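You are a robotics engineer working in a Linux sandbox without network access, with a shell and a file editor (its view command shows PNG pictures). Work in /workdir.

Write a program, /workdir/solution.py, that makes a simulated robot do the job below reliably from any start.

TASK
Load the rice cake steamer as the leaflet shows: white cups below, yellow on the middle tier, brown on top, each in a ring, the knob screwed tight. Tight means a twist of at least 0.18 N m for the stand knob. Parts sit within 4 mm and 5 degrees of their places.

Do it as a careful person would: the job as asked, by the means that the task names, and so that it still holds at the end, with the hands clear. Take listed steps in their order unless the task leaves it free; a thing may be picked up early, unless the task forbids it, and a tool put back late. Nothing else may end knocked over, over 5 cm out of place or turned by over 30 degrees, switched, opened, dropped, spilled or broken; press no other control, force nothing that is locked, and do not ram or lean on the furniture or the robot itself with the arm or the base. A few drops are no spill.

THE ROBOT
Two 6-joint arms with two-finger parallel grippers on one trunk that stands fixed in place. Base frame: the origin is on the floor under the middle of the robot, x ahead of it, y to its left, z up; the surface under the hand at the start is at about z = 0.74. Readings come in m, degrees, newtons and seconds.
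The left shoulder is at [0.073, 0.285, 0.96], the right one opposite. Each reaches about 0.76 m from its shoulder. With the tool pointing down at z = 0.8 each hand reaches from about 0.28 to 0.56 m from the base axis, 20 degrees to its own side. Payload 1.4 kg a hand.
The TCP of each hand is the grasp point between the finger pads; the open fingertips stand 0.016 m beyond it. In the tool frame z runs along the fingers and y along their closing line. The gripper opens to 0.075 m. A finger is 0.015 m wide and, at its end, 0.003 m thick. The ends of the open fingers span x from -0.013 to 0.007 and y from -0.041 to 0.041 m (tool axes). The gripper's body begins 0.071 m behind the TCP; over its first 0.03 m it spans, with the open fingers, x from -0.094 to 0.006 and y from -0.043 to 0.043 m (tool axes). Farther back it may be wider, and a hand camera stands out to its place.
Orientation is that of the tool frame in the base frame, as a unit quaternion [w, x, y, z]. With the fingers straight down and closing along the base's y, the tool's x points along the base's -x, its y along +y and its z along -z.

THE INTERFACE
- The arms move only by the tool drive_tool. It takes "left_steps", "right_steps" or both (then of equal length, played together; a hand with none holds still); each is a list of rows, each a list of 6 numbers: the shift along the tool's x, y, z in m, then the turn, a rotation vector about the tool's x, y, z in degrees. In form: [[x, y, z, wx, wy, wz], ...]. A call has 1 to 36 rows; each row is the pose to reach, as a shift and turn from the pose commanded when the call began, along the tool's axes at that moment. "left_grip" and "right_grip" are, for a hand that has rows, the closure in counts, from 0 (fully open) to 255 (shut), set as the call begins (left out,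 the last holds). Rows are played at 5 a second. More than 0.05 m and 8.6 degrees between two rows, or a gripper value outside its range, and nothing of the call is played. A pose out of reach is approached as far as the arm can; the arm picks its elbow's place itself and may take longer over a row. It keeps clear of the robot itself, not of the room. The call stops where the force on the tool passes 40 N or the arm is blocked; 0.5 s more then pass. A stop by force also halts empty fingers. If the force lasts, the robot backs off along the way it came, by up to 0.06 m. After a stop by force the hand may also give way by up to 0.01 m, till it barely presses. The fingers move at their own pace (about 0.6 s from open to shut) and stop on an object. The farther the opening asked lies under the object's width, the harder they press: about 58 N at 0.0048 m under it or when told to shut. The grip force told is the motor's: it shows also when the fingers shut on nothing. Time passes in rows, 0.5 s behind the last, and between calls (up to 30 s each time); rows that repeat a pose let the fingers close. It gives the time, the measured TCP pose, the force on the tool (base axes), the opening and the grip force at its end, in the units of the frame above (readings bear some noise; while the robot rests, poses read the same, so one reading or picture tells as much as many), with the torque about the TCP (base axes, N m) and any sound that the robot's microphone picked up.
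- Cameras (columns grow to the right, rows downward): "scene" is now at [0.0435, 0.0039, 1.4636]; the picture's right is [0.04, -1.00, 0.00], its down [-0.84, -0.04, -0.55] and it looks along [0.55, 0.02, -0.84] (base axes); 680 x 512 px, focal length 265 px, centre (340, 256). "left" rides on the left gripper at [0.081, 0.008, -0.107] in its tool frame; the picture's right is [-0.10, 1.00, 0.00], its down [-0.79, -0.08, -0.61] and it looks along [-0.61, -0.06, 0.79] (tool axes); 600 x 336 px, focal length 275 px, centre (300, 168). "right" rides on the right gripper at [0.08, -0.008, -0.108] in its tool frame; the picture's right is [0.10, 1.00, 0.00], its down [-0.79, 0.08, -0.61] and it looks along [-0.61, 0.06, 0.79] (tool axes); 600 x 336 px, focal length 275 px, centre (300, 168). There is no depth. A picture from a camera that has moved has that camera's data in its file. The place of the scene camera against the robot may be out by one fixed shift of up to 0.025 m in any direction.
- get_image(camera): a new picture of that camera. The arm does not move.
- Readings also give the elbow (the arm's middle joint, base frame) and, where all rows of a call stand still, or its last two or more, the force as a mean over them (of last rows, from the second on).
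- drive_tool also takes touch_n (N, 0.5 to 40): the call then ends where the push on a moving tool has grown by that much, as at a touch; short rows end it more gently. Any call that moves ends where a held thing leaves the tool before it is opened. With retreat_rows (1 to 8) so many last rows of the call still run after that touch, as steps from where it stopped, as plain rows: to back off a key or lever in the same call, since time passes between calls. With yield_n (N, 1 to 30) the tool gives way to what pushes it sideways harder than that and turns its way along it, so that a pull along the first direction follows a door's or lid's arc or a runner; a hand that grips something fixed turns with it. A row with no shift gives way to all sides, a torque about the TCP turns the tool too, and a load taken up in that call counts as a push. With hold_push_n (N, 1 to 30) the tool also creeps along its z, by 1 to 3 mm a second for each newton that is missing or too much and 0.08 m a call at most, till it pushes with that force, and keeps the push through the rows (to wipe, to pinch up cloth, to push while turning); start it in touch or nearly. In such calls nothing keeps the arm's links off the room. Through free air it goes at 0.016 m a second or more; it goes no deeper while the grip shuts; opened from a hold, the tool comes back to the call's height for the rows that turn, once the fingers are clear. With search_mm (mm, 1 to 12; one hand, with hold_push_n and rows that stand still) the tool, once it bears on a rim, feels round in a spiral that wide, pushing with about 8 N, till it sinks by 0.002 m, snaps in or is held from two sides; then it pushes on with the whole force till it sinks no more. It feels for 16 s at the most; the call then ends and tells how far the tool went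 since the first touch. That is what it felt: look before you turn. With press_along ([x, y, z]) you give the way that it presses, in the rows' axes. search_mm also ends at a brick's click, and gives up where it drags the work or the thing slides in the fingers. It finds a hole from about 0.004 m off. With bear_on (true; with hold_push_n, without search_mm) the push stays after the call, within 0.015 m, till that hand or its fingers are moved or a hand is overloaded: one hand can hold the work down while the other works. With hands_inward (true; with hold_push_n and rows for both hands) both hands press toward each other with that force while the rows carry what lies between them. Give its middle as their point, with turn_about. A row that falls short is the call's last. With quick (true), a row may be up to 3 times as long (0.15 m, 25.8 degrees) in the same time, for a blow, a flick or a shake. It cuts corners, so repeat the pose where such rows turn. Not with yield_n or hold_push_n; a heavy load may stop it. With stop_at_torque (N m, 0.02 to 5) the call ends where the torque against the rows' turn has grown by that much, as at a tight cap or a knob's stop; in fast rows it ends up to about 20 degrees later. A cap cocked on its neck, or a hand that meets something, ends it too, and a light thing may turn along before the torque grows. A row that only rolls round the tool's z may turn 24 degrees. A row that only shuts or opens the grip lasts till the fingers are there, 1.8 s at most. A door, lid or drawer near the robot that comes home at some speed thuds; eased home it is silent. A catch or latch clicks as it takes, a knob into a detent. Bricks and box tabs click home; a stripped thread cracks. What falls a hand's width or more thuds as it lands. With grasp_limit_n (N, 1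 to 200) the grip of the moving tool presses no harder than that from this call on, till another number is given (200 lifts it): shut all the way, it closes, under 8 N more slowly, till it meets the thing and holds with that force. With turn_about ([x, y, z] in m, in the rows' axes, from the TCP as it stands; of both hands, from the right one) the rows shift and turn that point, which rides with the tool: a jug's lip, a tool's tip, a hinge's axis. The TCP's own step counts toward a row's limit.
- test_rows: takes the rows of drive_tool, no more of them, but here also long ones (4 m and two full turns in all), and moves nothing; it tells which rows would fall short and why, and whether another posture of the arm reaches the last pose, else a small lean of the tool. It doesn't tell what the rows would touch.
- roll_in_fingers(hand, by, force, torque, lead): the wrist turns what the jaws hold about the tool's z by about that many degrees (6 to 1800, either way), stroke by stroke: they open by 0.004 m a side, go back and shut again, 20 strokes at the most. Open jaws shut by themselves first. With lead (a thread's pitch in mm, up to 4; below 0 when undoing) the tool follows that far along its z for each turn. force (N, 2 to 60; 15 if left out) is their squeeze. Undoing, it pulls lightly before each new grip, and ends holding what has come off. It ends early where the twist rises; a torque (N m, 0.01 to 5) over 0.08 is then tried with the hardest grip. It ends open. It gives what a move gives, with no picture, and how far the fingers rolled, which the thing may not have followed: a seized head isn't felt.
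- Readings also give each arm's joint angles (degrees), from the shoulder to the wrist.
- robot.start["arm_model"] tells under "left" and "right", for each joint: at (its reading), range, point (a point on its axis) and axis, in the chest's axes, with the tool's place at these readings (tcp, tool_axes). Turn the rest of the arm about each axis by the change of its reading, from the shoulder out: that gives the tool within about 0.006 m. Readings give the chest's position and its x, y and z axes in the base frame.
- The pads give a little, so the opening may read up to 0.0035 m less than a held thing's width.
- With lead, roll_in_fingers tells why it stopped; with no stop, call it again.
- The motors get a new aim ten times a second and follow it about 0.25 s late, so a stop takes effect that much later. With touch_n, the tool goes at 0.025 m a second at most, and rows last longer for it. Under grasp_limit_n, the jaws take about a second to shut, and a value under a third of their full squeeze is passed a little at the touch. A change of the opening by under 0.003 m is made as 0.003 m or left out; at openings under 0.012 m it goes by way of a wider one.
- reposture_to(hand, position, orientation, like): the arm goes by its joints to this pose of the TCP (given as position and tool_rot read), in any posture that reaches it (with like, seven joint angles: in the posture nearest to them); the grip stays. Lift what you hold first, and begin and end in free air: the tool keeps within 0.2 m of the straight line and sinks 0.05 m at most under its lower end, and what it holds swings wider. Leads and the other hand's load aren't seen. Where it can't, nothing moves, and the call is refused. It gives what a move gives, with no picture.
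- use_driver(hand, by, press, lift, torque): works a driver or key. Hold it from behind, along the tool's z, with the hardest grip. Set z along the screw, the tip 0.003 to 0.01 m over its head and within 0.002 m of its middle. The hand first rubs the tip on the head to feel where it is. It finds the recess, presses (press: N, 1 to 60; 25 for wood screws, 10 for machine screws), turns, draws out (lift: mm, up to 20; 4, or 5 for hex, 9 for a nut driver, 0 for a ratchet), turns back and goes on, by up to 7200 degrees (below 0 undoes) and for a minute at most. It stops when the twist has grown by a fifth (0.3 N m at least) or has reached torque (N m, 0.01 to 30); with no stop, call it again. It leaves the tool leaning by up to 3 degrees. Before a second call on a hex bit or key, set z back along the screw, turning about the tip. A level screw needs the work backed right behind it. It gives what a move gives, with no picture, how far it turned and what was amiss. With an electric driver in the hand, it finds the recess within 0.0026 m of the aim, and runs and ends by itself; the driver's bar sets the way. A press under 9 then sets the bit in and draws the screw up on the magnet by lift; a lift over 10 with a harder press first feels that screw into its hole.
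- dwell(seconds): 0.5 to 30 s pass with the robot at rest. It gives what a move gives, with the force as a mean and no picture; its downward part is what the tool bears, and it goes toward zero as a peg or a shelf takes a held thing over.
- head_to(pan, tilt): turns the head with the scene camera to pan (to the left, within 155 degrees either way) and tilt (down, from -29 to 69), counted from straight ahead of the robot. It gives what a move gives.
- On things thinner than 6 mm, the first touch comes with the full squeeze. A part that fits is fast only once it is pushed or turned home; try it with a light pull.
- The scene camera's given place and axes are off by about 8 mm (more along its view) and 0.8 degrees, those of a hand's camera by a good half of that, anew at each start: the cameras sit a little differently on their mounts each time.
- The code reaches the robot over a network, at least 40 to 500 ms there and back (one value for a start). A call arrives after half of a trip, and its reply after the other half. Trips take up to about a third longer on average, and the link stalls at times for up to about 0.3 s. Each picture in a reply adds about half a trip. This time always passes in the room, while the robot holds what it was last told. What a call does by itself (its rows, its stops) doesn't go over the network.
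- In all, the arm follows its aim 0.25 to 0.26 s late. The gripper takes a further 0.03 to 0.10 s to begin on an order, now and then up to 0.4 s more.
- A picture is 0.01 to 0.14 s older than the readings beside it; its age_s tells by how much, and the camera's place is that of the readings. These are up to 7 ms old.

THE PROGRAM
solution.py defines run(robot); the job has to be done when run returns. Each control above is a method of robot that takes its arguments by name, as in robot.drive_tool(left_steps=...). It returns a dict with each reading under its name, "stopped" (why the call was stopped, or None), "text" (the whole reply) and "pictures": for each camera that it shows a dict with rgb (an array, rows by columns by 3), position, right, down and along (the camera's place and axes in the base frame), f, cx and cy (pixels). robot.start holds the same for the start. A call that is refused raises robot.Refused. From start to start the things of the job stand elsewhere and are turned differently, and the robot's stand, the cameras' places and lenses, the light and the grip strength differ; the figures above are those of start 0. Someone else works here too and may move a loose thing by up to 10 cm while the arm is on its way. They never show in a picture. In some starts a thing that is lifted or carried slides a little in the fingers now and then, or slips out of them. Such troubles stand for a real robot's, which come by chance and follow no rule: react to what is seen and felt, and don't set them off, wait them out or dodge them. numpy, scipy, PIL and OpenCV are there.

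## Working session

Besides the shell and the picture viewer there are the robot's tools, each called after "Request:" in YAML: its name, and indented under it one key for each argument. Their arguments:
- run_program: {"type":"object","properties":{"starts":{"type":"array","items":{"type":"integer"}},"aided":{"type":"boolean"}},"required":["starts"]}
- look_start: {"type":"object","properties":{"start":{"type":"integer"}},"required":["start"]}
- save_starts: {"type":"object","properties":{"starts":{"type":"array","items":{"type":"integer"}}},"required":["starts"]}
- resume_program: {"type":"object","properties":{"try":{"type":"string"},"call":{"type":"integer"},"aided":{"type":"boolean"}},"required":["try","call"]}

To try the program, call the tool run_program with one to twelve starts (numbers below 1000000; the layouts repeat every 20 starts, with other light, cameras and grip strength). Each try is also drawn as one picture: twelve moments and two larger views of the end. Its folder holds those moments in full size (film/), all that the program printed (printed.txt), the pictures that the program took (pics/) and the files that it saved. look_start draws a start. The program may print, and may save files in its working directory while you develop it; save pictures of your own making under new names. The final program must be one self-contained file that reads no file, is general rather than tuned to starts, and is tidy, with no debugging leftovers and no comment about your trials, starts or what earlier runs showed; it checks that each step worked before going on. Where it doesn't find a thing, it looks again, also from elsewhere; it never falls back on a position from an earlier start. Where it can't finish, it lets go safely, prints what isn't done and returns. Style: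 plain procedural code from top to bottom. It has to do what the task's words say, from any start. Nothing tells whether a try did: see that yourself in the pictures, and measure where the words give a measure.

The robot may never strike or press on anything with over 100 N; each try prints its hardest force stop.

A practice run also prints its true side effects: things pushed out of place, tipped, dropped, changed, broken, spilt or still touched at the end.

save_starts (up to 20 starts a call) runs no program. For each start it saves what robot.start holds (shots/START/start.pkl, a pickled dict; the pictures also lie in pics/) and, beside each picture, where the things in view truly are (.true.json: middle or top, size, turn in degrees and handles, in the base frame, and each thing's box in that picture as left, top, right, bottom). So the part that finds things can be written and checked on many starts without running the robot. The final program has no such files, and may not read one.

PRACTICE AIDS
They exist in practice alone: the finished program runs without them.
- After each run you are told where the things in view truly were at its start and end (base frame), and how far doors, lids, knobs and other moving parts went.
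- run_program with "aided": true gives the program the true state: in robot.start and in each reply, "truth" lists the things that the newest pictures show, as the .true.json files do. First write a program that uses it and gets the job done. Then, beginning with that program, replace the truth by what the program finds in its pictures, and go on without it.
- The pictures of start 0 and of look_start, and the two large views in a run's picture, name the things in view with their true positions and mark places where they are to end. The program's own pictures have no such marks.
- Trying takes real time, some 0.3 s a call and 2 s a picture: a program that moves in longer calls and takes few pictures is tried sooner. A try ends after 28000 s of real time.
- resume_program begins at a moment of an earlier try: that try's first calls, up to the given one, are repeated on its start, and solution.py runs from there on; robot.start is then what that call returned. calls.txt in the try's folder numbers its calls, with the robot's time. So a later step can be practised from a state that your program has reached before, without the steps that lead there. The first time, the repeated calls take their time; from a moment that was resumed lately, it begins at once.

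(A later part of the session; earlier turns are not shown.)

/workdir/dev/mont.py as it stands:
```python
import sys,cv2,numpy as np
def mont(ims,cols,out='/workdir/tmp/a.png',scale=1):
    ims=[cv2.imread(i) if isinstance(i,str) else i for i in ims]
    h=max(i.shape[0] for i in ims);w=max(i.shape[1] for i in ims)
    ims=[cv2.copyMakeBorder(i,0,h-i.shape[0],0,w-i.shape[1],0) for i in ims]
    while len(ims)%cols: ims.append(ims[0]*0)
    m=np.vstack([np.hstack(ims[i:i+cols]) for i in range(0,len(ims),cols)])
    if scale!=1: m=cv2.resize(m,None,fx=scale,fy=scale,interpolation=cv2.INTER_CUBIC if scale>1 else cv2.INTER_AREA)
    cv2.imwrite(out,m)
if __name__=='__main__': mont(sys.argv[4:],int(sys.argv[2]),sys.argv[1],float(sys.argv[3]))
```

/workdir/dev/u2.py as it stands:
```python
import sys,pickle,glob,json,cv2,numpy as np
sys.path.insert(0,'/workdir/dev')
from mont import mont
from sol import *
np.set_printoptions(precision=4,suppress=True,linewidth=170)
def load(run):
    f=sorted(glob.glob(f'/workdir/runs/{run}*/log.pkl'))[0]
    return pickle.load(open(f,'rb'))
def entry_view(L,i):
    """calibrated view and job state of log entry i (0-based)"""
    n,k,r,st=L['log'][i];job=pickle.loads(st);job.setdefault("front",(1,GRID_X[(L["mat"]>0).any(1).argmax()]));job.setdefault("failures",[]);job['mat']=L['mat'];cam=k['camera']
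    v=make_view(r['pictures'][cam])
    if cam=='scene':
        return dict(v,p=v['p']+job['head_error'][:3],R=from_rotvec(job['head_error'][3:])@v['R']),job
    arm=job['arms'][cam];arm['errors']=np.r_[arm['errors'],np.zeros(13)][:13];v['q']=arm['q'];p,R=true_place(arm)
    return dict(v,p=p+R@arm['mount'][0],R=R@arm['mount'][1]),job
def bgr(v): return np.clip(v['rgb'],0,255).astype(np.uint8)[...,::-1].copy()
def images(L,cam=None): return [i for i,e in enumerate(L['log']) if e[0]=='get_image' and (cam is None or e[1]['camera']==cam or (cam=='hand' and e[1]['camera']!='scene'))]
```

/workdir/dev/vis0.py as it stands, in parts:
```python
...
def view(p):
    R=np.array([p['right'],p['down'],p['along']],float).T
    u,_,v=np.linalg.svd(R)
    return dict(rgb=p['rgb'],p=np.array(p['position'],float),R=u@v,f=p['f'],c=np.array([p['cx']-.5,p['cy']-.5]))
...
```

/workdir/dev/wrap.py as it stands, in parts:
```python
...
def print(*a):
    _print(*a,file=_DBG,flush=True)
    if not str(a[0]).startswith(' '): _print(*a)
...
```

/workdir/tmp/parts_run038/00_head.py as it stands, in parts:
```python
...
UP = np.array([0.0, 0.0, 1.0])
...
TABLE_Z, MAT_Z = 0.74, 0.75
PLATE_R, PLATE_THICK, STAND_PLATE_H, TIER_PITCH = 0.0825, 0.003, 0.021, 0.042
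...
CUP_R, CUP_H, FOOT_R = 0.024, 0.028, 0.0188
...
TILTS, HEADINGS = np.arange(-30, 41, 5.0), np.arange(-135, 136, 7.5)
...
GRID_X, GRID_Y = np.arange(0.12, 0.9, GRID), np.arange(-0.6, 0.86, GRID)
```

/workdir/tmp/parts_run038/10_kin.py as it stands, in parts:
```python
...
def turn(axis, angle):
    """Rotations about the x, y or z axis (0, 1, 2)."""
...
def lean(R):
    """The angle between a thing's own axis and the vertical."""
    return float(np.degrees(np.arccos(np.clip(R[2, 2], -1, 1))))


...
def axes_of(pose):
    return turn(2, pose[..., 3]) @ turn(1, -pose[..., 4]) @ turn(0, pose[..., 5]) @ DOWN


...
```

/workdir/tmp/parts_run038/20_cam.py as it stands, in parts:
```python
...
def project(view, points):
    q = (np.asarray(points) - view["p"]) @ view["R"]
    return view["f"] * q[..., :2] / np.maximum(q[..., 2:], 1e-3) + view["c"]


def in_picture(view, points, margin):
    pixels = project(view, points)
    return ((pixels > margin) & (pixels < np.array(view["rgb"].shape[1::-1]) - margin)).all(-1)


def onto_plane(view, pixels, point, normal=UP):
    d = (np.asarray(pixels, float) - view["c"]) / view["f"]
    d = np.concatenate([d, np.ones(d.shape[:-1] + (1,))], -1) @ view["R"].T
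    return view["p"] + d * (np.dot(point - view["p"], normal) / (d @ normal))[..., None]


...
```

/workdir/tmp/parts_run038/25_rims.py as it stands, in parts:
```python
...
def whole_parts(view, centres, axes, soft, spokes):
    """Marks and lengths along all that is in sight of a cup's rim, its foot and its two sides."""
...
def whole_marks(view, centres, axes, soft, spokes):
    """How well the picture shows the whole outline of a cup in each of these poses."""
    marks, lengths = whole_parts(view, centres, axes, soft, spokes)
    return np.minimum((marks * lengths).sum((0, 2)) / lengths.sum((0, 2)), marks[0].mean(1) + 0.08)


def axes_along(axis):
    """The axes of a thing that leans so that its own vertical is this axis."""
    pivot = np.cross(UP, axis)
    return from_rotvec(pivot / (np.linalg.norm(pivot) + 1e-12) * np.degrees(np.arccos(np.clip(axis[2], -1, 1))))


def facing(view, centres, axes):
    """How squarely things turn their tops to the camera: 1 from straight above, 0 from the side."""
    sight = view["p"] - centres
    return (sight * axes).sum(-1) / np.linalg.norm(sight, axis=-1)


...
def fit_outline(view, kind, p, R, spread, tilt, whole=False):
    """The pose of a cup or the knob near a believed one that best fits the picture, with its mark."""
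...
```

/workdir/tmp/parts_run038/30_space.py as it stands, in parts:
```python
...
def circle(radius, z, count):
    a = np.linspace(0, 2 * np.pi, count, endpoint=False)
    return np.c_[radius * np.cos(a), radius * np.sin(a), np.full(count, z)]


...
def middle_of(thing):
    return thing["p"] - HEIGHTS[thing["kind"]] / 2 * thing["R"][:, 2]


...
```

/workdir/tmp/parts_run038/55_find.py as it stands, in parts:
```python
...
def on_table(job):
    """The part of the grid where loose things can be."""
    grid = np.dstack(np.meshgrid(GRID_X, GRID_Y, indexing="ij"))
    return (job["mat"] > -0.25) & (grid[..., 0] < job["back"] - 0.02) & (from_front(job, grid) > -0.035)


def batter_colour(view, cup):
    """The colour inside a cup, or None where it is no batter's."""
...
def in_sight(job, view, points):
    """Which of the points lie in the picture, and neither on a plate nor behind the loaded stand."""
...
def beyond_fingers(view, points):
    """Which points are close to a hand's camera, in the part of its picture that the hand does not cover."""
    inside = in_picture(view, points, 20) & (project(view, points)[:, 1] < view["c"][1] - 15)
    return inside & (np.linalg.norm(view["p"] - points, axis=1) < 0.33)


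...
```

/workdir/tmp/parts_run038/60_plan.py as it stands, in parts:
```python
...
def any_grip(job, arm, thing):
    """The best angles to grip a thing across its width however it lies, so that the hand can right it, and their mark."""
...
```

View /workdir/tmp/a.png

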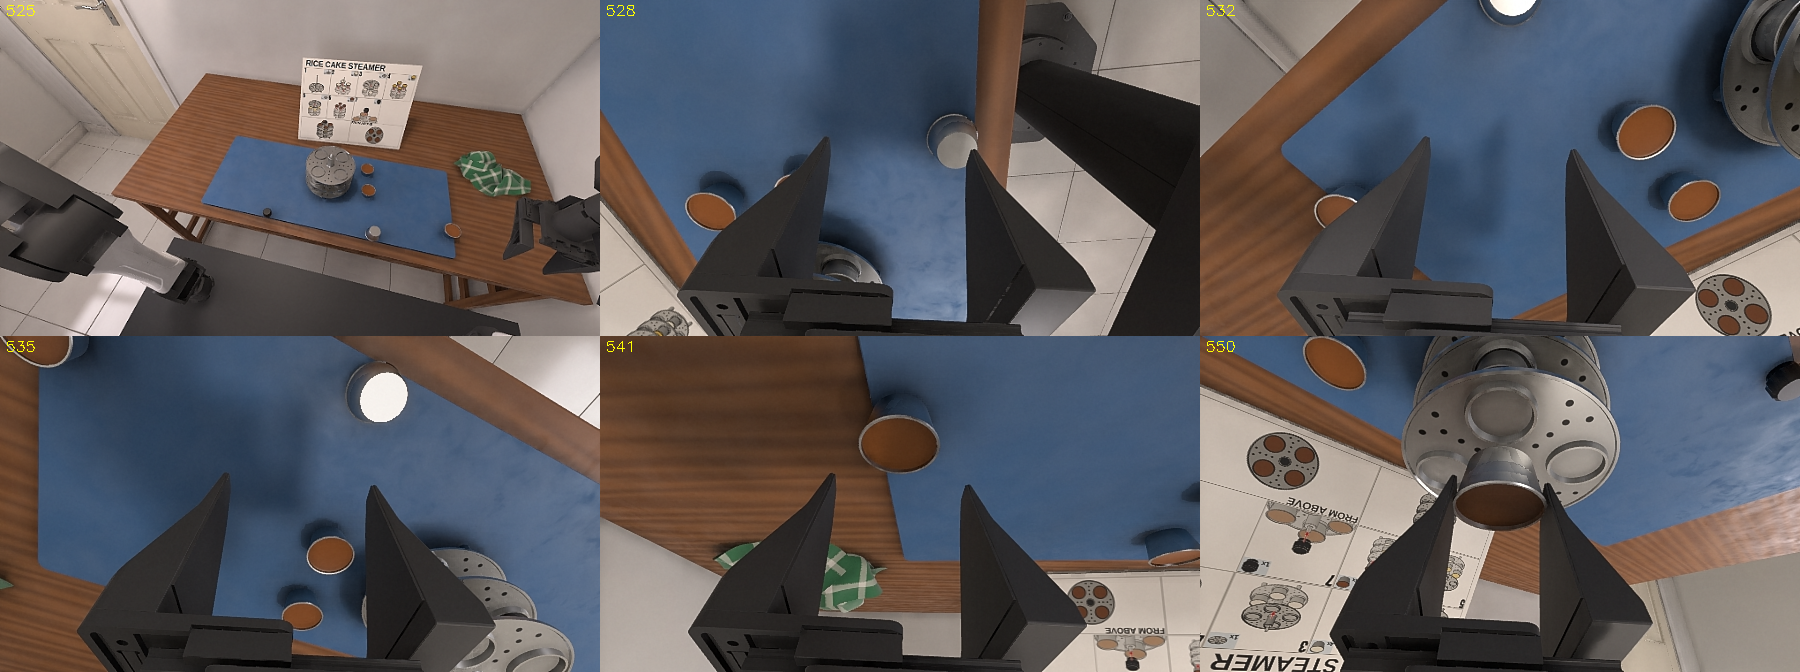

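```bash
cd /workdir/dev; ls ../runs | grep -v '^03[3-8]' | tr '\n' ' '; cat > t76.py <<'E'
# collect close pictures with tumbled cups in truth
from u2 import *
import os
out=[]
for d in sorted(glob.glob('/workdir/runs/02[6-9]*')+glob.glob('/workdir/runs/03*')):
    if not os.path.exists(d+'/log.pkl'): continue
    try: L=load(os.path.basename(d))
    except Exception as e: continue
    if L.get('mat') is None: continue
    n=0;m=0
    for i in images(L,'hand'):
        r=L['log'][i][2]
        if i<45 or 'truth' not in r: continue
        try: v,job=entry_view(L,i)
        except Exception: continue
        if any(a['held'] for a in job['arms'].values()): continue
        T=[t for t in r['truth'] if 'cup' in t['name']]
        f=[t for t in T if t['tilt']>60 and t['centre'][2]>0.7 and np.linalg.norm(v['p']-t['centre'])<0.35 and in_picture(v,np.array(t['centre']),15)]
        if (f and n<14) or (not f and i%41==0 and m<3):
            n+=bool(f);m+=not f
            j={k:job[k] for k in ('front','back','things','top','filled','level','mat')}
            j['mat']=j['mat'].astype(np.float32)
            out.append((os.path.basename(d),i+1,dict(v,rgb=v['rgb'].astype(np.uint8)),j,T,f))
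    print(os.path.basename(d),n,m,end='; ')
pickle.dump(out,open('../tmp/fallen.pkl','wb'));print(len(out))
E
timeout 570 python3 t76.py; ls -la ../tmp/fallen.pkl; df -h /workdir | tail -1
```

```text
002_start1 003_start2 004_start2 005_start2 006_start0 006_start1 006_start2 006_start3 007_start0 008_start1 009_start1 010_start1 011_start2 012_start22 012_start23 012_start25 012_start26 012_start28 012_start30 012_start32 012_start33 012_start34 012_start35 012_start36 012_start39 013_start35 014_start22 014_start28 014_start35 015_start35 016_start22 017_start22 018_start22 019_start22 020_start22 021_start22 022_start36 023_start36 024_start36 025_start36 026_start36 027_start36 028_start40 028_start41 028_start42 028_start43 028_start44 028_start45 028_start46 028_start47 028_start48 028_start49 028_start50 028_start51 029_start41 029_start42 029_start44 029_start48 030_start41 031_start41 032_start41 026_start36 14 3; 027_start36 0 0; 028_start40 0 0; 028_start41 0 0; 028_start42 0 1; 028_start43 4 0; 028_start44 0 0; 028_start45 0 0; 028_start46 0 0; 028_start47 0 0; 028_start48 0 0; 028_start49 0 1; 028_start50 0 0; 028_start51 0 1; 029_start41 14 3; 029_start42 0 1; 029_start44 0 0; 029_start48 12 3; 031_start41 0 0; 032_start41 0 0; 033_start60 10 1; 033_start61 0 0; 033_start62 0 0; 033_start63 3 1; 033_start64 4 0; 033_start65 12 0; 033_start66 6 0; 033_start67 0 1; 034_start68 5 0; 034_start69 0 1; 034_start70 6 1; 034_start71 0 0; 034_start72 0 1; 034_start73 0 1; 034_start74 0 0; 034_start75 0 3; 034_start76 0 1; 034_start77 0 0; 034_start78 0 1; 034_start79 0 3; 035_start115 0 2; 035_start135 0 1; 035_start80 0 3; 035_start81 0 0; 035_start82 6 1; 035_start83 0 3; 035_start84 0 1; 035_start85 0 1; 035_start86 0 3; 035_start87 0 3; 035_start90 5 3; 035_start95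 0 0; 036_start106 0 0; 036_start115 14 0; 036_start117 3 1; 036_start60 14 1; 036_start70 0 1; 036_start78 0 0; 036_start80 0 3; 036_start81 0 1; 036_start82 1 0; 036_start83 14 3; 036_start87 0 2; 036_start90 0 2; 037_start82 0 0; 038_start106 0 0; 038_start115 0 0; 038_start117 0 0; 038_start60 0 0; 038_start70 0 1; 038_start74 0 1; 038_start78 0 0; 038_start81 0 2; 038_start82 0 2; 038_start83 3 2; 038_start87 0 1; 038_start90 0 0; 222
-rw-r--r-- 1 agent agent 389328270 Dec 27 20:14 ../tmp/fallen.pkl
/dev/vda        252G   11G   71G  13% /
```

```bash
cd /workdir/dev; cat > t77.py <<'E'
from u2 import *
from multiprocessing import Pool
D=pickle.load(open('../tmp/fallen.pkl','rb'))
def cands(job, view):
    X, Y = np.meshgrid(GRID_X[::2], GRID_Y[::2], indexing="ij")
    mat, plate = job["mat"][::2, ::2], job["top"]["p"]
    ground = np.where(np.hypot(X - plate[0], Y - plate[1]) < PLATE_R, plate[2] + 0.002, np.where(mat > -0.004, MAT_Z, TABLE_Z))
    middles = np.dstack([X, Y, ground + 0.021])[on_table(job)[::2, ::2]]
    middles = middles[beyond_fingers(view, middles)]
    middles = middles[in_sight(job, view, middles) | (middles[:, 2] > MAT_Z + 0.03)]
    if len(middles) == 0: return []
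    small = {"rgb": cv2.pyrDown(view["rgb"]), "f": view["f"] / 2, "c": view["c"] / 2, "p": view["p"], "R": view["R"]}
    found=[]
    for axes,drop,tries in ((circle(0.983, 0.182, 16),0,8),(circle(0.01,-1,1),0.007,4)):
        marks = np.array([whole_marks(small, middles + CUP_H / 2 * axis - drop*UP, axis, True, 12) for axis in axes])
        for k in range(tries):
            way, best = np.unravel_index(marks.argmax(), marks.shape)
            marks[:, np.hypot(*(middles - middles[best]).T[:2]) < 0.025] = -1
            cup = fit_outline(view, "cup", middles[best] + CUP_H / 2 * axes[way]- drop*UP, axes_along(axes[way]), 0.003, 8 if drop==0 else 4)
            rim = onto_plane(view, project(view, middle_of(cup)), middles[best] - 0.007 * UP) + CUP_H / 2 * UP
            standing = fit_outline(view, "cup", rim, np.eye(3), [0.008, 0.008, 0.004], 2)
            parts=whole_parts(view, cup["p"][None], cup["R"][None, :, 2], False, 24)[0].mean(2)[:,0]
            found.append((cup,standing['mark'],parts,k,batter_colour(view,standing),float(facing(view,cup['p'],cup['R'][:,2]))))
    return found
def work(k):
    run,c,v,job,T,f=D[k];v=dict(v,rgb=v['rgb'].astype(np.float32))
    seen=[t for t in f if beyond_fingers(v,np.array([t['centre']]))[0]]
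    return run,c,cands(job,v),T,seen
if __name__=='__main__':
    with Pool(2) as p: R=p.map(work,range(len(D)))
    pickle.dump(R,open('../tmp/fallen_res.pkl','wb'))
E
time OMP_NUM_THREADS=1 timeout 570 python3 t77.py; cat > t78.py <<'E'
from u2 import *
R=pickle.load(open('../tmp/fallen_res.pkl','rb'))
miss=0;n=0
for run,c,C,T,seen in R:
    hit=set()
    for cup,sm,parts,k,col,fc in C:
        m=middle_of(cup);t=min(T,key=lambda t:np.linalg.norm(t['centre']-m),default=None)
        if t is None: continue
        d=np.linalg.norm(t['centre']-m);l=lean(cup['R']);ok=d<0.012 and abs(t['tilt']-l)<20
        if ok: hit.add(tuple(t['centre']))
        if cup['mark']>0.36 or ok and cup['mark']>0.25: print('TRUE ' if ok else 'false',run,c,'k',k,'mark %.2f standing %.2f %s lean %.0f'%(cup['mark'],sm,col,l),'parts',parts.round(2),'near %.3f tilt %d'%(d,t['tilt']),'f %.2f'%fc)
    for t in seen:
        n+=1
        if tuple(t['centre']) not in hit: miss+=1;print('MISS ',run,c,t['centre'],t['tilt'])
print('n',n,'miss',miss)
E
python3 t78.py | sort | awk '{k=$1; if (c[k]++<70) print}' | cut -c1-150
```

```text
MISS  033_start64 98 [0.455, -0.132, 0.771] 79
TRUE  026_start36 117 k 0 mark 0.55 standing 0.31 white lean 78 parts [0.55 0.64 0.35 0.55] near 0.006 tilt 79 f 0.54
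TRUE  026_start36 197 k 1 mark 0.57 standing 0.37 white lean 80 parts [0.6  0.55 0.51 0.53] near 0.004 tilt 79 f 0.56
TRUE  026_start36 200 k 3 mark 0.53 standing 0.21 white lean 77 parts [0.47 0.48 0.52 0.61] near 0.005 tilt 79 f 0.20
TRUE  026_start36 219 k 0 mark 0.55 standing 0.56 white lean 76 parts [0.54 0.66 0.44 0.57] near 0.003 tilt 79 f 0.80
TRUE  026_start36 224 k 1 mark 0.59 standing 0.21 white lean 79 parts [0.57 0.54 0.56 0.55] near 0.006 tilt 79 f -0.04
TRUE  026_start36 230 k 0 mark 0.47 standing 0.26 white lean 79 parts [0.39 0.53 0.59 0.42] near 0.004 tilt 79 f 0.26
TRUE  026_start36 237 k 3 mark 0.56 standing 0.17 white lean 79 parts [0.49 0.46 0.44 0.76] near 0.005 tilt 79 f 0.14
TRUE  026_start36 255 k 0 mark 0.48 standing 0.25 white lean 80 parts [0.57 0.5  0.32 0.39] near 0.005 tilt 79 f 0.38
TRUE  026_start36 93 k 3 mark 0.43 standing 0.15 white lean 81 parts [0.54 0.34 0.37 0.1 ] near 0.002 tilt 79 f 0.00
TRUE  028_start43 123 k 1 mark 0.52 standing 0.22 white lean 78 parts [0.57 0.34 0.51 0.5 ] near 0.003 tilt 79 f 0.18
TRUE  029_start41 409 k 1 mark 0.52 standing 0.28 None lean 79 parts [0.55 0.56 0.26 0.47] near 0.004 tilt 79 f 0.52
TRUE  029_start41 415 k 1 mark 0.45 standing 0.38 yellow lean 76 parts [0.46 0.57 0.35 0.33] near 0.006 tilt 79 f 0.65
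TRUE  029_start41 442 k 0 mark 0.48 standing 0.30 None lean 76 parts [0.48 0.54 0.54 0.32] near 0.006 tilt 79 f 0.62
TRUE  029_start41 456 k 0 mark 0.58 standing 0.32 yellow lean 78 parts [0.63 0.67 0.55 0.26] near 0.006 tilt 79 f 0.67
TRUE  029_start41 462 k 1 mark 0.56 standing 0.23 white lean 79 parts [0.56 0.56 0.49 0.52] near 0.003 tilt 79 f 0.15
TRUE  029_start41 466 k 1 mark 0.62 standing 0.36 None lean 80 parts [0.7  0.41 0.62 0.61] near 0.003 tilt 79 f 0.51
TRUE  029_start41 475 k 0 mark 0.64 standing 0.25 None lean 79 parts [0.68 0.61 0.55 0.52] near 0.003 tilt 79 f 0.28
TRUE  029_start41 551 k 1 mark 0.61 standing 0.35 None lean 79 parts [0.68 0.4  0.61 0.62] near 0.003 tilt 79 f 0.51
TRUE  029_start41 560 k 0 mark 0.62 standing 0.25 None lean 79 parts [0.69 0.59 0.51 0.5 ] near 0.004 tilt 79 f 0.28
TRUE  029_start48 140 k 1 mark 0.47 standing 0.20 white lean 79 parts [0.48 0.23 0.6  0.24] near 0.002 tilt 79 f 0.06
TRUE  029_start48 148 k 3 mark 0.44 standing 0.25 white lean 80 parts [0.36 0.54 0.22 0.56] near 0.001 tilt 79 f 0.03
TRUE  029_start48 175 k 0 mark 0.54 standing 0.24 white lean 80 parts [0.52 0.54 0.55 0.52] near 0.002 tilt 79 f 0.35
TRUE  029_start48 200 k 1 mark 0.50 standing 0.25 white lean 79 parts [0.46 0.34 0.53 0.62] near 0.002 tilt 79 f -0.18
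TRUE  029_start48 260 k 1 mark 0.52 standing 0.24 white lean 79 parts [0.5  0.56 0.49 0.52] near 0.003 tilt 79 f 0.36
TRUE  029_start48 351 k 1 mark 0.53 standing 0.24 white lean 78 parts [0.55 0.46 0.62 0.4 ] near 0.003 tilt 79 f 0.37
TRUE  029_start48 354 k 3 mark 0.36 standing 0.17 white lean 89 parts [0.34 0.28 0.64 0.  ] near 0.006 tilt 79 f -0.13
TRUE  029_start48 376 k 0 mark 0.53 standing 0.16 white lean 80 parts [0.52 0.39 0.53 0.54] near 0.003 tilt 79 f -0.18
TRUE  029_start48 436 k 1 mark 0.56 standing 0.24 white lean 79 parts [0.59 0.57 0.48 0.5 ] near 0.004 tilt 79 f 0.35
TRUE  029_start48 439 k 3 mark 0.34 standing 0.17 white lean 79 parts [0.32 0.35 0.52 0.  ] near 0.003 tilt 79 f 0.00
TRUE  029_start48 461 k 0 mark 0.49 standing 0.24 white lean 80 parts [0.48 0.31 0.59 0.49] near 0.003 tilt 79 f -0.18
TRUE  033_start60 112 k 0 mark 0.40 standing 0.21 white lean 77 parts [0.36 0.34 0.31 0.46] near 0.005 tilt 79 f 0.20
TRUE  033_start60 115 k 0 mark 0.53 standing 0.23 white lean 78 parts [0.47 0.51 0.54 0.53] near 0.003 tilt 79 f 0.14
TRUE  033_start60 118 k 0 mark 0.64 standing 0.30 white lean 75 parts [0.66 0.58 0.35 0.48] near 0.002 tilt 79 f 0.93
TRUE  033_start60 127 k 0 mark 0.49 standing 0.28 white lean 79 parts [0.46 0.48 0.4  0.57] near 0.003 tilt 79 f 0.37
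TRUE  033_start60 130 k 0 mark 0.64 standing 0.28 white lean 75 parts [0.66 0.53 0.25 0.57] near 0.002 tilt 79 f 0.94
TRUE  033_start60 139 k 1 mark 0.49 standing 0.22 white lean 79 parts [0.41 0.52 0.54 0.54] near 0.001 tilt 79 f 0.20
TRUE  033_start60 142 k 0 mark 0.55 standing 0.47 white lean 78 parts [0.59 0.53 0.31 0.59] near 0.002 tilt 79 f 0.72
TRUE  033_start60 145 k 7 mark 0.32 standing 0.39 white lean 78 parts [0.43 0.13 0.45 0.34] near 0.010 tilt 79 f -0.51
TRUE  033_start63 63 k 0 mark 0.46 standing 0.22 white lean 79 parts [0.38 0.47 0.37 0.58] near 0.003 tilt 79 f 0.09
TRUE  033_start63 69 k 1 mark 0.40 standing 0.18 white lean 72 parts [0.32 0.55 0.33 0.41] near 0.002 tilt 79 f 0.24
TRUE  033_start63 72 k 0 mark 0.48 standing 0.17 white lean 79 parts [0.5  0.47 0.27 0.46] near 0.004 tilt 79 f 0.06
TRUE  033_start64 112 k 1 mark 0.53 standing 0.20 white lean 75 parts [0.52 0.51 0.2  0.6 ] near 0.002 tilt 79 f -0.19
TRUE  033_start64 115 k 0 mark 0.51 standing 0.30 white lean 78 parts [0.45 0.46 0.41 0.52] near 0.002 tilt 79 f -0.33
TRUE  033_start64 92 k 2 mark 0.28 standing 0.32 white lean 79 parts [0.25 0.02 0.55 0.18] near 0.007 tilt 79 f -0.04
TRUE  033_start65 143 k 0 mark 0.49 standing 0.25 white lean 78 parts [0.41 0.58 0.51 0.46] near 0.001 tilt 79 f 0.23
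TRUE  033_start65 180 k 2 mark 0.53 standing 0.30 white lean 77 parts [0.63 0.42 0.42 0.44] near 0.002 tilt 79 f 0.52
TRUE  033_start65 183 k 1 mark 0.54 standing 0.27 white lean 79 parts [0.63 0.29 0.59 0.73] near 0.001 tilt 79 f -0.42
TRUE  033_start65 206 k 2 mark 0.52 standing 0.23 white lean 79 parts [0.51 0.34 0.44 0.59] near 0.003 tilt 79 f -0.07
TRUE  033_start65 221 k 2 mark 0.43 standing 0.14 white lean 78 parts [0.55 0.43 0.3  0.  ] near 0.004 tilt 79 f 0.30
TRUE  033_start65 241 k 2 mark 0.33 standing 0.21 white lean 79 parts [0.34 0.19 0.57 0.17] near 0.005 tilt 79 f 0.37
TRUE  033_start65 256 k 1 mark 0.47 standing 0.21 white lean 78 parts [0.52 0.57 0.37 0.06] near 0.003 tilt 79 f 0.56
TRUE  033_start65 270 k 0 mark 0.61 standing 0.41 white lean 74 parts [0.64 0.55 0.48 0.34] near 0.002 tilt 79 f 0.90
TRUE  033_start66 126 k 0 mark 0.55 standing 0.28 white lean 77 parts [0.52 0.68 0.46 0.42] near 0.010 tilt 79 f 0.16
TRUE  033_start66 130 k 0 mark 0.34 standing 0.21 white lean 85 parts [ 0.63  0.1   0.41 -0.02] near 0.004 tilt 79 f 0.00
TRUE  033_start66 133 k 0 mark 0.37 standing 0.19 white lean 81 parts [0.47 0.28 0.04 0.31] near 0.004 tilt 79 f 0.00
TRUE  033_start66 63 k 1 mark 0.50 standing 0.20 white lean 83 parts [0.43 0.38 0.45 0.62] near 0.007 tilt 79 f 0.15
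TRUE  033_start66 66 k 2 mark 0.42 standing 0.26 white lean 77 parts [0.35 0.65 0.48 0.46] near 0.003 tilt 79 f 0.85
TRUE  034_start68 128 k 0 mark 0.42 standing 0.24 white lean 76 parts [0.34 0.42 0.51 0.28] near 0.007 tilt 79 f 0.14
TRUE  034_start68 134 k 4 mark 0.44 standing 0.13 white lean 78 parts [ 0.64  0.17  0.64 -0.  ] near 0.007 tilt 79 f 0.01
TRUE  034_start68 147 k 1 mark 0.45 standing 0.19 white lean 76 parts [0.39 0.37 0.6  0.31] near 0.009 tilt 79 f -0.00
TRUE  034_start68 150 k 0 mark 0.52 standing 0.21 white lean 76 parts [0.51 0.48 0.52 0.54] near 0.004 tilt 79 f -0.08
TRUE  034_start70 498 k 1 mark 0.49 standing 0.37 white lean 75 parts [0.59 0.48 0.46 0.27] near 0.003 tilt 79 f -0.69
TRUE  034_start70 501 k 0 mark 0.47 standing 0.32 None lean 78 parts [0.67 0.39 0.5  0.23] near 0.003 tilt 79 f -0.75
TRUE  034_start70 507 k 0 mark 0.54 standing 0.21 brown lean 78 parts [0.65 0.51 0.33 0.52] near 0.004 tilt 79 f -0.91
TRUE  034_start70 526 k 0 mark 0.51 standing 0.27 white lean 77 parts [0.44 0.48 0.39 0.51] near 0.002 tilt 79 f -0.13
TRUE  034_start70 529 k 0 mark 0.48 standing 0.26 white lean 77 parts [0.53 0.37 0.56 0.42] near 0.002 tilt 79 f -0.45
TRUE  034_start70 532 k 0 mark 0.38 standing 0.43 white lean 79 parts [0.36 0.53 0.48 0.19] near 0.008 tilt 79 f 0.79
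TRUE  035_start82 262 k 0 mark 0.39 standing 0.23 white lean 78 parts [0.41 0.26 0.55 0.28] near 0.003 tilt 79 f -0.25
TRUE  035_start82 402 k 4 mark 0.40 standing 0.28 white lean 86 parts [0.33 0.33 0.39 0.46] near 0.010 tilt 79 f -0.04
TRUE  035_start90 417 k 0 mark 0.50 standing 0.27 white lean 78 parts [0.44 0.33 0.66 0.5 ] near 0.002 tilt 79 f -0.30
false 026_start36 108 k 0 mark 0.40 standing 0.39 white lean 66 parts [0.47 0.16 0.55 0.28] near 0.112 tilt 0 f 0.75
false 026_start36 108 k 0 mark 0.63 standing 0.32 white lean 173 parts [0.58 0.7  0.   0.  ] near 0.184 tilt 0 f -1.00
false 026_start36 108 k 1 mark 0.37 standing 0.33 white lean 59 parts [0.4  0.19 0.34 0.69] near 0.193 tilt 0 f 0.84
false 026_start36 124 k 0 mark 0.40 standing 0.17 white lean 78 parts [0.39 0.   0.01 0.01] near 0.209 tilt 0 f 0.96
false 026_start36 136 k 1 mark 0.36 standing 0.08 brown lean 83 parts [ 0.73  0.23 -0.06 -0.04] near 0.232 tilt 79 f 0.00
false 026_start36 197 k 0 mark 0.37 standing 0.84 white lean 85 parts [0.37 0.15 0.41 0.49] near 0.008 tilt 0 f -0.34
false 026_start36 197 k 0 mark 0.50 standing 0.84 white lean 170 parts [0.62 0.38 0.57 0.57] near 0.005 tilt 0 f -0.97
false 026_start36 197 k 1 mark 0.44 standing 0.74 yellow lean 172 parts [0.64 0.29 0.38 0.27] near 0.004 tilt 0 f -0.97
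false 026_start36 200 k 0 mark 0.37 standing 0.74 brown lean 180 parts [0.37 0.35 0.64 0.27] near 0.006 tilt 0 f -0.94
false 026_start36 200 k 0 mark 0.48 standing 0.81 brown lean 80 parts [0.68 0.18 0.12 0.26] near 0.017 tilt 0 f 0.74
false 026_start36 200 k 1 mark 0.37 standing 0.81 brown lean 89 parts [0.65 0.17 0.35 0.42] near 0.013 tilt 0 f -0.60
false 026_start36 200 k 2 mark 0.39 standing 0.74 brown lean 78 parts [0.31 0.63 0.44 0.22] near 0.008 tilt 0 f 0.45
false 026_start36 219 k 1 mark 0.52 standing 0.83 brown lean 63 parts [ 0.7  -0.01  0.31  0.35] near 0.012 tilt 0 f 0.87
false 026_start36 219 k 2 mark 0.36 standing 0.55 brown lean 175 parts [0.44 0.42 0.28 0.14] near 0.011 tilt 0 f -0.72
false 026_start36 219 k 3 mark 0.36 standing 0.83 brown lean 93 parts [0.63 0.15 0.39 0.43] near 0.014 tilt 0 f -0.61
false 026_start36 219 k 4 mark 0.39 standing 0.17 white lean 87 parts [0.72 0.   0.02 0.38] near 0.131 tilt 0 f 0.00
false 026_start36 219 k 5 mark 0.36 standing 0.18 white lean 87 parts [ 0.69  0.01 -0.01  0.3 ] near 0.143 tilt 0 f 0.00
false 026_start36 224 k 0 mark 0.42 standing 0.80 brown lean 67 parts [0.37 0.66 0.46 0.62] near 0.007 tilt 0 f 0.93
false 026_start36 237 k 0 mark 0.47 standing 0.85 brown lean 86 parts [0.69 0.07 0.14 0.26] near 0.012 tilt 0 f 0.74
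false 026_start36 237 k 1 mark 0.38 standing 0.81 brown lean 77 parts [0.56 0.31 0.27 0.35] near 0.015 tilt 0 f -0.53
false 026_start36 237 k 4 mark 0.47 standing 0.81 brown lean 90 parts [0.7  0.02 0.27 0.22] near 0.015 tilt 0 f 0.70
false 026_start36 255 k 1 mark 0.41 standing 0.63 white lean 69 parts [0.34 0.56 0.41 0.58] near 0.006 tilt 0 f 0.91
false 026_start36 255 k 2 mark 0.50 standing 0.77 brown lean 68 parts [0.68 0.01 0.37 0.39] near 0.014 tilt 0 f 0.83
false 026_start36 255 k 4 mark 0.36 standing 0.57 white lean 80 parts [0.64 0.15 0.4  0.33] near 0.012 tilt 0 f -0.61
false 026_start36 255 k 5 mark 0.37 standing 0.77 brown lean 89 parts [0.56 0.18 0.46 0.41] near 0.012 tilt 0 f -0.57
false 026_start36 89 k 0 mark 0.38 standing 0.71 yellow lean 178 parts [0.63 0.27 0.13 0.11] near 0.005 tilt 0 f -0.94
false 026_start36 89 k 0 mark 0.40 standing 0.76 yellow lean 79 parts [0.66 0.25 0.35 0.39] near 0.011 tilt 0 f -0.53
false 026_start36 89 k 1 mark 0.37 standing 0.76 yellow lean 174 parts [0.29 0.47 0.39 0.08] near 0.004 tilt 0 f -0.83
false 026_start36 89 k 1 mark 0.47 standing 0.59 white lean 77 parts [ 0.71 -0.    0.15  0.24] near 0.014 tilt 0 f 0.79
false 026_start36 89 k 2 mark 0.56 standing 0.71 yellow lean 50 parts [0.69 0.04 0.54 0.65] near 0.007 tilt 0 f 0.87
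false 026_start36 89 k 3 mark 0.38 standing 0.64 white lean 179 parts [0.49 0.31 0.22 0.31] near 0.007 tilt 0 f -0.96
false 026_start36 89 k 4 mark 0.38 standing 0.59 white lean 95 parts [0.67 0.2  0.29 0.38] near 0.016 tilt 0 f -0.70
false 026_start36 89 k 5 mark 0.45 standing 0.76 yellow lean 81 parts [0.68 0.01 0.08 0.29] near 0.019 tilt 0 f 0.78
false 026_start36 93 k 1 mark 0.55 standing 0.80 brown lean 53 parts [0.7  0.01 0.53 0.51] near 0.012 tilt 0 f 0.87
false 026_start36 93 k 2 mark 0.37 standing 0.42 white lean 80 parts [0.4  0.13 0.73 0.19] near 0.120 tilt 0 f 0.73
false 026_start36 98 k 0 mark 0.45 standing 0.44 white lean 69 parts [0.48 0.24 0.45 0.64] near 0.193 tilt 0 f 0.74
false 026_start36 98 k 3 mark 0.38 standing 0.23 white lean 89 parts [ 0.56 -0.07  0.47  0.02] near 0.153 tilt 0 f 0.01
false 028_start42 247 k 0 mark 0.51 standing 0.74 brown lean 66 parts [0.66 0.08 0.38 0.28] near 0.012 tilt 0 f 0.82
false 028_start43 123 k 2 mark 0.54 standing 0.77 yellow lean 63 parts [ 0.69 -0.03  0.5   0.5 ] near 0.012 tilt 0 f 0.84
false 028_start43 158 k 0 mark 0.38 standing 0.67 yellow lean 69 parts [ 0.37  0.   -0.01 -0.01] near 0.005 tilt 0 f 0.96
false 028_start43 158 k 1 mark 0.55 standing 0.72 brown lean 60 parts [0.67 0.13 0.41 0.43] near 0.011 tilt 0 f 0.87
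false 028_start43 158 k 2 mark 0.39 standing 0.69 white lean 85 parts [0.49 0.44 0.16 0.14] near 0.022 tilt 0 f -0.72
false 028_start43 158 k 3 mark 0.39 standing 0.55 white lean 76 parts [0.31 0.55 0.29 0.59] near 0.007 tilt 0 f 0.58
false 028_start43 176 k 0 mark 0.39 standing 0.81 brown lean 75 parts [0.58 0.28 0.39 0.35] near 0.011 tilt 0 f -0.52
false 028_start43 176 k 2 mark 0.47 standing 0.81 brown lean 87 parts [0.67 0.06 0.23 0.21] near 0.018 tilt 0 f 0.75
false 028_start43 72 k 0 mark 0.44 standing 0.69 brown lean 64 parts [0.37 0.64 0.46 0.47] near 0.009 tilt 0 f 0.68
false 028_start43 72 k 2 mark 0.39 standing 0.12 white lean 80 parts [ 0.55 -0.05  0.38  0.  ] near 0.038 tilt 0 f 0.00
false 028_start43 72 k 5 mark 0.47 standing 0.77 white lean 79 parts [ 0.68 -0.02  0.27  0.13] near 0.014 tilt 0 f 0.79
false 028_start49 124 k 0 mark 0.49 standing 0.71 brown lean 63 parts [0.64 0.04 0.3  0.36] near 0.009 tilt 0 f 0.85
false 028_start51 247 k 0 mark 0.46 standing 0.79 yellow lean 81 parts [ 0.72 -0.01 -0.06  0.26] near 0.014 tilt 0 f 0.77
false 029_start41 247 k 0 mark 0.42 standing 0.76 yellow lean 66 parts [0.4  0.55 0.48 0.7 ] near 0.006 tilt 0 f 0.93
false 029_start41 247 k 2 mark 0.37 standing 0.78 brown lean 69 parts [0.32 0.54 0.23 0.57] near 0.006 tilt 0 f 0.91
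false 029_start41 378 k 1 mark 0.47 standing 0.76 yellow lean 91 parts [0.7  0.09 0.12 0.21] near 0.015 tilt 0 f 0.69
false 029_start41 409 k 3 mark 0.44 standing 0.73 brown lean 60 parts [0.42 0.59 0.54 0.54] near 0.005 tilt 0 f 0.96
false 029_start41 409 k 6 mark 0.45 standing 0.64 yellow lean 58 parts [0.44 0.69 0.6  0.12] near 0.006 tilt 0 f 0.95
false 029_start41 415 k 0 mark 0.50 standing 0.74 yellow lean 77 parts [0.68 0.18 0.22 0.28] near 0.013 tilt 0 f 0.73
false 029_start41 415 k 4 mark 0.37 standing 0.71 yellow lean 92 parts [0.58 0.14 0.42 0.47] near 0.018 tilt 0 f -0.60
false 029_start41 442 k 1 mark 0.49 standing 0.81 brown lean 71 parts [0.68 0.04 0.33 0.31] near 0.013 tilt 0 f 0.81
false 029_start41 442 k 2 mark 0.44 standing 0.62 yellow lean 70 parts [0.58 0.13 0.2  0.31] near 0.011 tilt 0 f 0.80
false 029_start41 442 k 3 mark 0.37 standing 0.11 white lean 82 parts [0.46 0.01 0.65 0.01] near 0.110 tilt 0 f 0.01
false 029_start41 442 k 4 mark 0.40 standing 0.81 brown lean 92 parts [0.52 0.23 0.53 0.46] near 0.014 tilt 0 f -0.60
false 029_start41 445 k 0 mark 0.50 standing 0.85 brown lean 84 parts [0.71 0.1  0.27 0.26] near 0.015 tilt 0 f 0.74
false 029_start41 445 k 1 mark 0.38 standing 0.85 brown lean 81 parts [0.54 0.26 0.45 0.36] near 0.013 tilt 0 f -0.55
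false 029_start41 456 k 0 mark 0.39 standing 0.32 yellow lean 174 parts [0.5  0.28 0.51 0.39] near 0.009 tilt 79 f -0.82
false 029_start41 462 k 0 mark 0.51 standing 0.85 brown lean 71 parts [ 0.71 -0.01  0.43  0.35] near 0.013 tilt 0 f 0.81
false 029_start41 462 k 1 mark 0.36 standing 0.68 brown lean 179 parts [0.46 0.29 0.07 0.58] near 0.003 tilt 0 f -0.97
false 029_start41 462 k 5 mark 0.42 standing 0.85 brown lean 93 parts [0.67 0.26 0.43 0.42] near 0.015 tilt 0 f -0.62
false 029_start41 466 k 0 mark 0.36 standing 0.64 yellow lean 175 parts [0.37 0.43 0.03 0.37] near 0.006 tilt 0 f -0.85
false 029_start41 466 k 0 mark 0.52 standing 0.64 yellow lean 57 parts [0.52 0.56 0.48 0.53] near 0.006 tilt 0 f 0.94
false 029_start41 475 k 1 mark 0.41 standing 0.88 brown lean 74 parts [0.33 0.53 0.51 0.45] near 0.006 tilt 0 f 0.56
n 96 miss 1
real	2m5.429s
user	4m4.728s
sys	0m1.625s
```

```bash
cd /workdir/dev; cat > t78.py <<'E'
from u2 import *
R=pickle.load(open('../tmp/fallen_res.pkl','rb'))
A=[]
for run,c,C,T,seen in R:
    for cup,sm,parts,k,col,fc in C:
        m=middle_of(cup);t=min(T,key=lambda t:np.linalg.norm(t['centre']-m),default=None)
        if t is None: continue
        d=np.linalg.norm(t['centre']-m);l=lean(cup['R']);ok=d<0.012 and abs(t['tilt']-l)<20
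        A.append((ok,run,c,cup['mark'],sm,l,parts,d,t['tilt'],fc,col,m))
def show(a): print('TRUE ' if a[0] else 'false',a[1][4:],a[2],'mark %.2f st %.2f lean %.0f'%a[3:6],a[6].round(2),'near %.3f tilt %d f %.2f'%a[7:10],a[11].round(2))
for a in A:
    if a[5]>150 and (a[0] and a[3]>.25 or a[3]>max(.38,a[4]-.03)): show(a)
print()
for a in A:
    if abs(a[5]-80)<14 and not a[0] and a[3]>max(.41,a[4]-.03): show(a)
for name,rule in dict(old=lambda a:abs(a[5]-80)<14 and a[3]>max(.41,a[4]-.03),new=lambda a:abs(a[5]-79)<8 and a[3]>max(.41,a[4]-.03) and a[6][:2].min()>0.2,new2=lambda a:abs(a[5]-79)<8 and a[3]>max(.38,a[4]-.03) and a[6][:2].min()>0.25 and a[6][2:].max()>0.35).items():
    print(name,sum(a[0] and rule(a) for a in A),sum((not a[0]) and rule(a) for a in A))
E
python3 t78.py | cut -c1-140
```

```text
false start36 108 mark 0.63 st 0.32 lean 173 [0.58 0.7  0.   0.  ] near 0.184 tilt 0 f -1.00 [0.48 0.13 0.78]
false start41 456 mark 0.39 st 0.32 lean 174 [0.5  0.28 0.51 0.39] near 0.009 tilt 79 f -0.82 [0.43 0.05 0.76]
false start70 498 mark 0.38 st 0.32 lean 169 [0.3  0.37 0.33 0.56] near 0.013 tilt 79 f -0.70 [ 0.69 -0.24  0.76]
false start70 532 mark 0.39 st 0.39 lean 178 [0.36 0.31 0.46 0.59] near 0.006 tilt 79 f -0.71 [ 0.56 -0.23  0.77]
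false start115 404 mark 0.40 st 0.41 lean 170 [0.4  0.35 0.36 0.58] near 0.015 tilt 79 f -0.78 [0.54 0.18 0.76]
TRUE  start83 528 mark 0.39 st 0.29 lean 176 [0.55 0.32 0.38 0.16] near 0.002 tilt 180 f -0.88 [ 0.35 -0.13  0.76]
TRUE  start83 535 mark 0.43 st 0.36 lean 179 [0.54 0.34 0.67 0.29] near 0.002 tilt 180 f -0.96 [ 0.34 -0.13  0.76]
TRUE  start83 629 mark 0.36 st 0.31 lean 178 [0.49 0.27 0.6  0.01] near 0.002 tilt 180 f -0.96 [ 0.35 -0.13  0.76]
TRUE  start83 636 mark 0.58 st 0.36 lean 176 [0.63 0.62 0.27 0.36] near 0.008 tilt 180 f -0.90 [ 0.35 -0.12  0.76]
TRUE  start83 639 mark 0.48 st 0.37 lean 173 [0.51 0.49 0.39 0.38] near 0.003 tilt 180 f -0.93 [ 0.35 -0.13  0.76]
TRUE  start83 646 mark 0.53 st 0.27 lean 176 [0.56 0.57 0.45 0.03] near 0.008 tilt 180 f -0.94 [ 0.35 -0.12  0.76]
TRUE  start83 653 mark 0.47 st 0.42 lean 176 [0.58 0.38 0.34 0.69] near 0.001 tilt 180 f -0.98 [ 0.34 -0.12  0.76]
TRUE  start83 656 mark 0.48 st 0.35 lean 176 [0.59 0.42 0.3  0.56] near 0.002 tilt 180 f -0.90 [ 0.35 -0.13  0.76]
TRUE  start83 659 mark 0.49 st 0.38 lean 174 [0.57 0.46 0.36 0.31] near 0.008 tilt 180 f -0.92 [ 0.35 -0.13  0.77]
TRUE  start83 663 mark 0.45 st 0.32 lean 173 [0.49 0.42 0.41 0.54] near 0.003 tilt 180 f -0.88 [ 0.35 -0.13  0.76]
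TRUE  start83 666 mark 0.49 st 0.43 lean 175 [0.65 0.37 0.34 0.58] near 0.002 tilt 180 f -0.97 [ 0.34 -0.13  0.76]
TRUE  start83 673 mark 0.50 st 0.35 lean 175 [0.62 0.5  0.23 0.37] near 0.003 tilt 180 f -0.83 [ 0.35 -0.12  0.76]
false start87 206 mark 0.55 st 0.32 lean 179 [0.47 0.65 0.   0.  ] near 0.034 tilt 0 f -1.00 [0.46 0.19 0.82]

false start36 98 mark 0.45 st 0.44 lean 69 [0.48 0.24 0.45 0.64] near 0.193 tilt 0 f 0.74 [0.55 0.13 0.79]
false start41 780 mark 0.43 st 0.16 lean 87 [ 0.73 -0.01  0.57 -0.04] near 0.146 tilt 0 f 0.00 [ 0.27 -0.31  0.76]
false start48 354 mark 0.41 st 0.12 lean 82 [ 0.8  -0.04  0.39 -0.  ] near 0.055 tilt 79 f 0.00 [ 0.24 -0.2   0.77]
false start48 439 mark 0.42 st 0.13 lean 82 [ 0.8  -0.01  0.38  0.03] near 0.055 tilt 79 f 0.00 [ 0.24 -0.2   0.77]
false start65 180 mark 0.44 st 0.16 lean 88 [ 0.82 -0.02  0.37 -0.  ] near 0.058 tilt 0 f 0.00 [ 0.43 -0.27  0.76]
false start65 180 mark 0.42 st 0.15 lean 88 [ 0.79 -0.05  0.41 -0.01] near 0.035 tilt 0 f 0.00 [ 0.46 -0.27  0.76]
false start65 202 mark 0.45 st 0.20 lean 75 [ 0.81 -0.02  0.41  0.04] near 0.093 tilt 0 f 0.00 [ 0.21 -0.08  0.76]
false start65 202 mark 0.42 st 0.12 lean 69 [ 0.82  0.51 -0.2  -0.19] near 0.091 tilt 79 f 0.00 [ 0.24 -0.14  0.76]
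false start65 202 mark 0.45 st 0.18 lean 75 [ 0.82  0.03 -0.08  0.5 ] near 0.097 tilt 0 f 0.00 [ 0.21 -0.04  0.76]
false start65 206 mark 0.41 st 0.12 lean 80 [ 0.53  0.21  0.44 -0.02] near 0.098 tilt 79 f 0.00 [ 0.22 -0.18  0.76]
false start66 126 mark 0.44 st 0.18 lean 92 [ 0.81 -0.01  0.01  0.41] near 0.045 tilt 79 f 0.00 [0.32 0.13 0.76]
false start66 130 mark 0.47 st 0.14 lean 85 [ 0.84  0.03 -0.04  0.45] near 0.044 tilt 79 f 0.00 [0.33 0.13 0.77]
false start82 402 mark 0.46 st 0.33 lean 81 [0.52 0.25 0.45 0.39] near 0.021 tilt 79 f 0.00 [ 0.62 -0.43  0.76]
false start85 411 mark 0.47 st 0.43 lean 69 [0.49 0.34 0.41 0.57] near 0.049 tilt 0 f 0.87 [0.42 0.19 0.88]
false start86 206 mark 0.43 st 0.11 lean 72 [ 0.73 -0.08  0.03  0.49] near 0.047 tilt 0 f 0.00 [ 0.51 -0.2   0.77]
false start90 414 mark 0.41 st 0.41 lean 84 [0.68 0.03 0.09 0.17] near 0.024 tilt 20 f 0.64 [ 0.66 -0.28  0.76]
false start83 538 mark 0.44 st 0.15 lean 66 [ 0.86  0.03 -0.04  0.31] near 0.056 tilt 180 f 0.00 [ 0.35 -0.18  0.77]
false start83 639 mark 0.42 st 0.16 lean 88 [ 0.74 -0.07 -0.02  0.43] near 0.051 tilt 180 f 0.00 [ 0.34 -0.18  0.76]
false start83 646 mark 0.42 st 0.09 lean 84 [ 0.79 -0.01  0.26 -0.01] near 0.043 tilt 180 f 0.00 [ 0.34 -0.08  0.77]
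false start87 370 mark 0.42 st 0.40 lean 74 [0.44 0.31 0.28 0.64] near 0.049 tilt 0 f 0.85 [0.38 0.2  0.88]
old 73 20
new 71 3
new2 73 2
```

```bash
cd /workdir/dev; cat > t79.py <<'E'
from u2 import *
L=load('038_start87');i=images(L,'hand')[12];v,job=entry_view(L,i)
job.update(things=[],top={'p':np.array([2,0,0.75]),'R':np.eye(3)},filled=[],failures=[],clutter=[]);job['back']=job['back']+0.3
arm=job['arms']['right']
print('dir   ',np.arange(0,181,22.5))
for r in (0.2,0.25,0.3,0.35,0.4,0.45,0.5,0.55,0.6):
    row=[]
    for d in np.arange(0,181,22.5):
        a=turn(2,d)@[0.983,0,0.182];m=np.array([0.06+r,-0.3,0.771])
        cup={'kind':'cup','p':m+a*CUP_H/2,'R':axes_along(a)}
        ang,mark=any_grip(job,arm,cup);n=axes_of(np.r_[0,0,0,ang]).T@a
        best=min(np.degrees(np.arccos((axes_of(np.r_[0,0,0,0,t,0])@n)[2])) for t in TILTS)
        row.append('%5.2f/%2.0f'%(mark,best))
    a=np.array([0.01,0,-1]);cup={'kind':'cup','p':np.array([0.06+r,-0.3,0.77]),'R':axes_along(a)}
    ang,mark=any_grip(job,arm,cup);n=axes_of(np.r_[0,0,0,ang]).T@a
    best=min(np.degrees(np.arccos(np.clip((axes_of(np.r_[0,0,0,0,t,0])@n)[2],-1,1))) for t in TILTS)
    print(r,' '.join(row),' | upturned %.2f/%.0f'%(mark,best),ang.round())
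E
python3 t79.py
```

```text
dir    [  0.   22.5  45.   67.5  90.  112.5 135.  157.5 180. ]
0.2  0.62/10  0.58/10  0.55/10  0.54/10  0.54/10  0.20/35  0.12/55  0.12/60  0.12/60  | upturned 0.05/109 [  0. -30.   0.]
0.25  0.62/10  0.58/10  0.55/10  0.54/10  0.54/10  0.50/10  0.25/10  0.19/45  0.20/45  | upturned 0.05/109 [  0. -30.   0.]
0.3  0.56/15  0.52/15  0.55/10  0.54/10  0.54/10  0.50/10  0.35/15  0.38/15  0.40/15  | upturned 0.05/109 [-18. -30.   0.]
0.35  0.43/25  0.47/20  0.50/15  0.54/10  0.54/10  0.50/10  0.35/15  0.38/15  0.40/15  | upturned 0.05/110 [-48. -30.   0.]
0.4  0.38/30  0.36/30  0.41/20  0.54/10  0.54/10  0.50/10  0.35/15  0.38/15  0.40/15  | upturned 0.04/110 [-66. -30.   0.]
0.45  0.30/40  0.30/35  0.34/30  0.44/15  0.54/10  0.50/10  0.35/15  0.38/15  0.40/15  | upturned 0.04/110 [-78. -30.   0.]
0.5  0.22/50  0.21/45  0.24/40  0.29/30  0.48/10  0.50/10  0.35/15  0.38/15  0.40/15  | upturned 0.04/110 [-90. -30.   0.]
0.55  0.16/60  0.14/60  0.15/55  0.15/55  0.31/25  0.50/10  0.36/15  0.38/15  0.40/15  | upturned 0.04/115 [-114.  -25.    0.]
0.6  0.06/75  0.09/70  0.07/70  0.02/90 -0.69/90  0.30/10  0.35/15  0.38/15  0.40/15  | upturned 0.04/121 [ 0. 30.  0.]
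```

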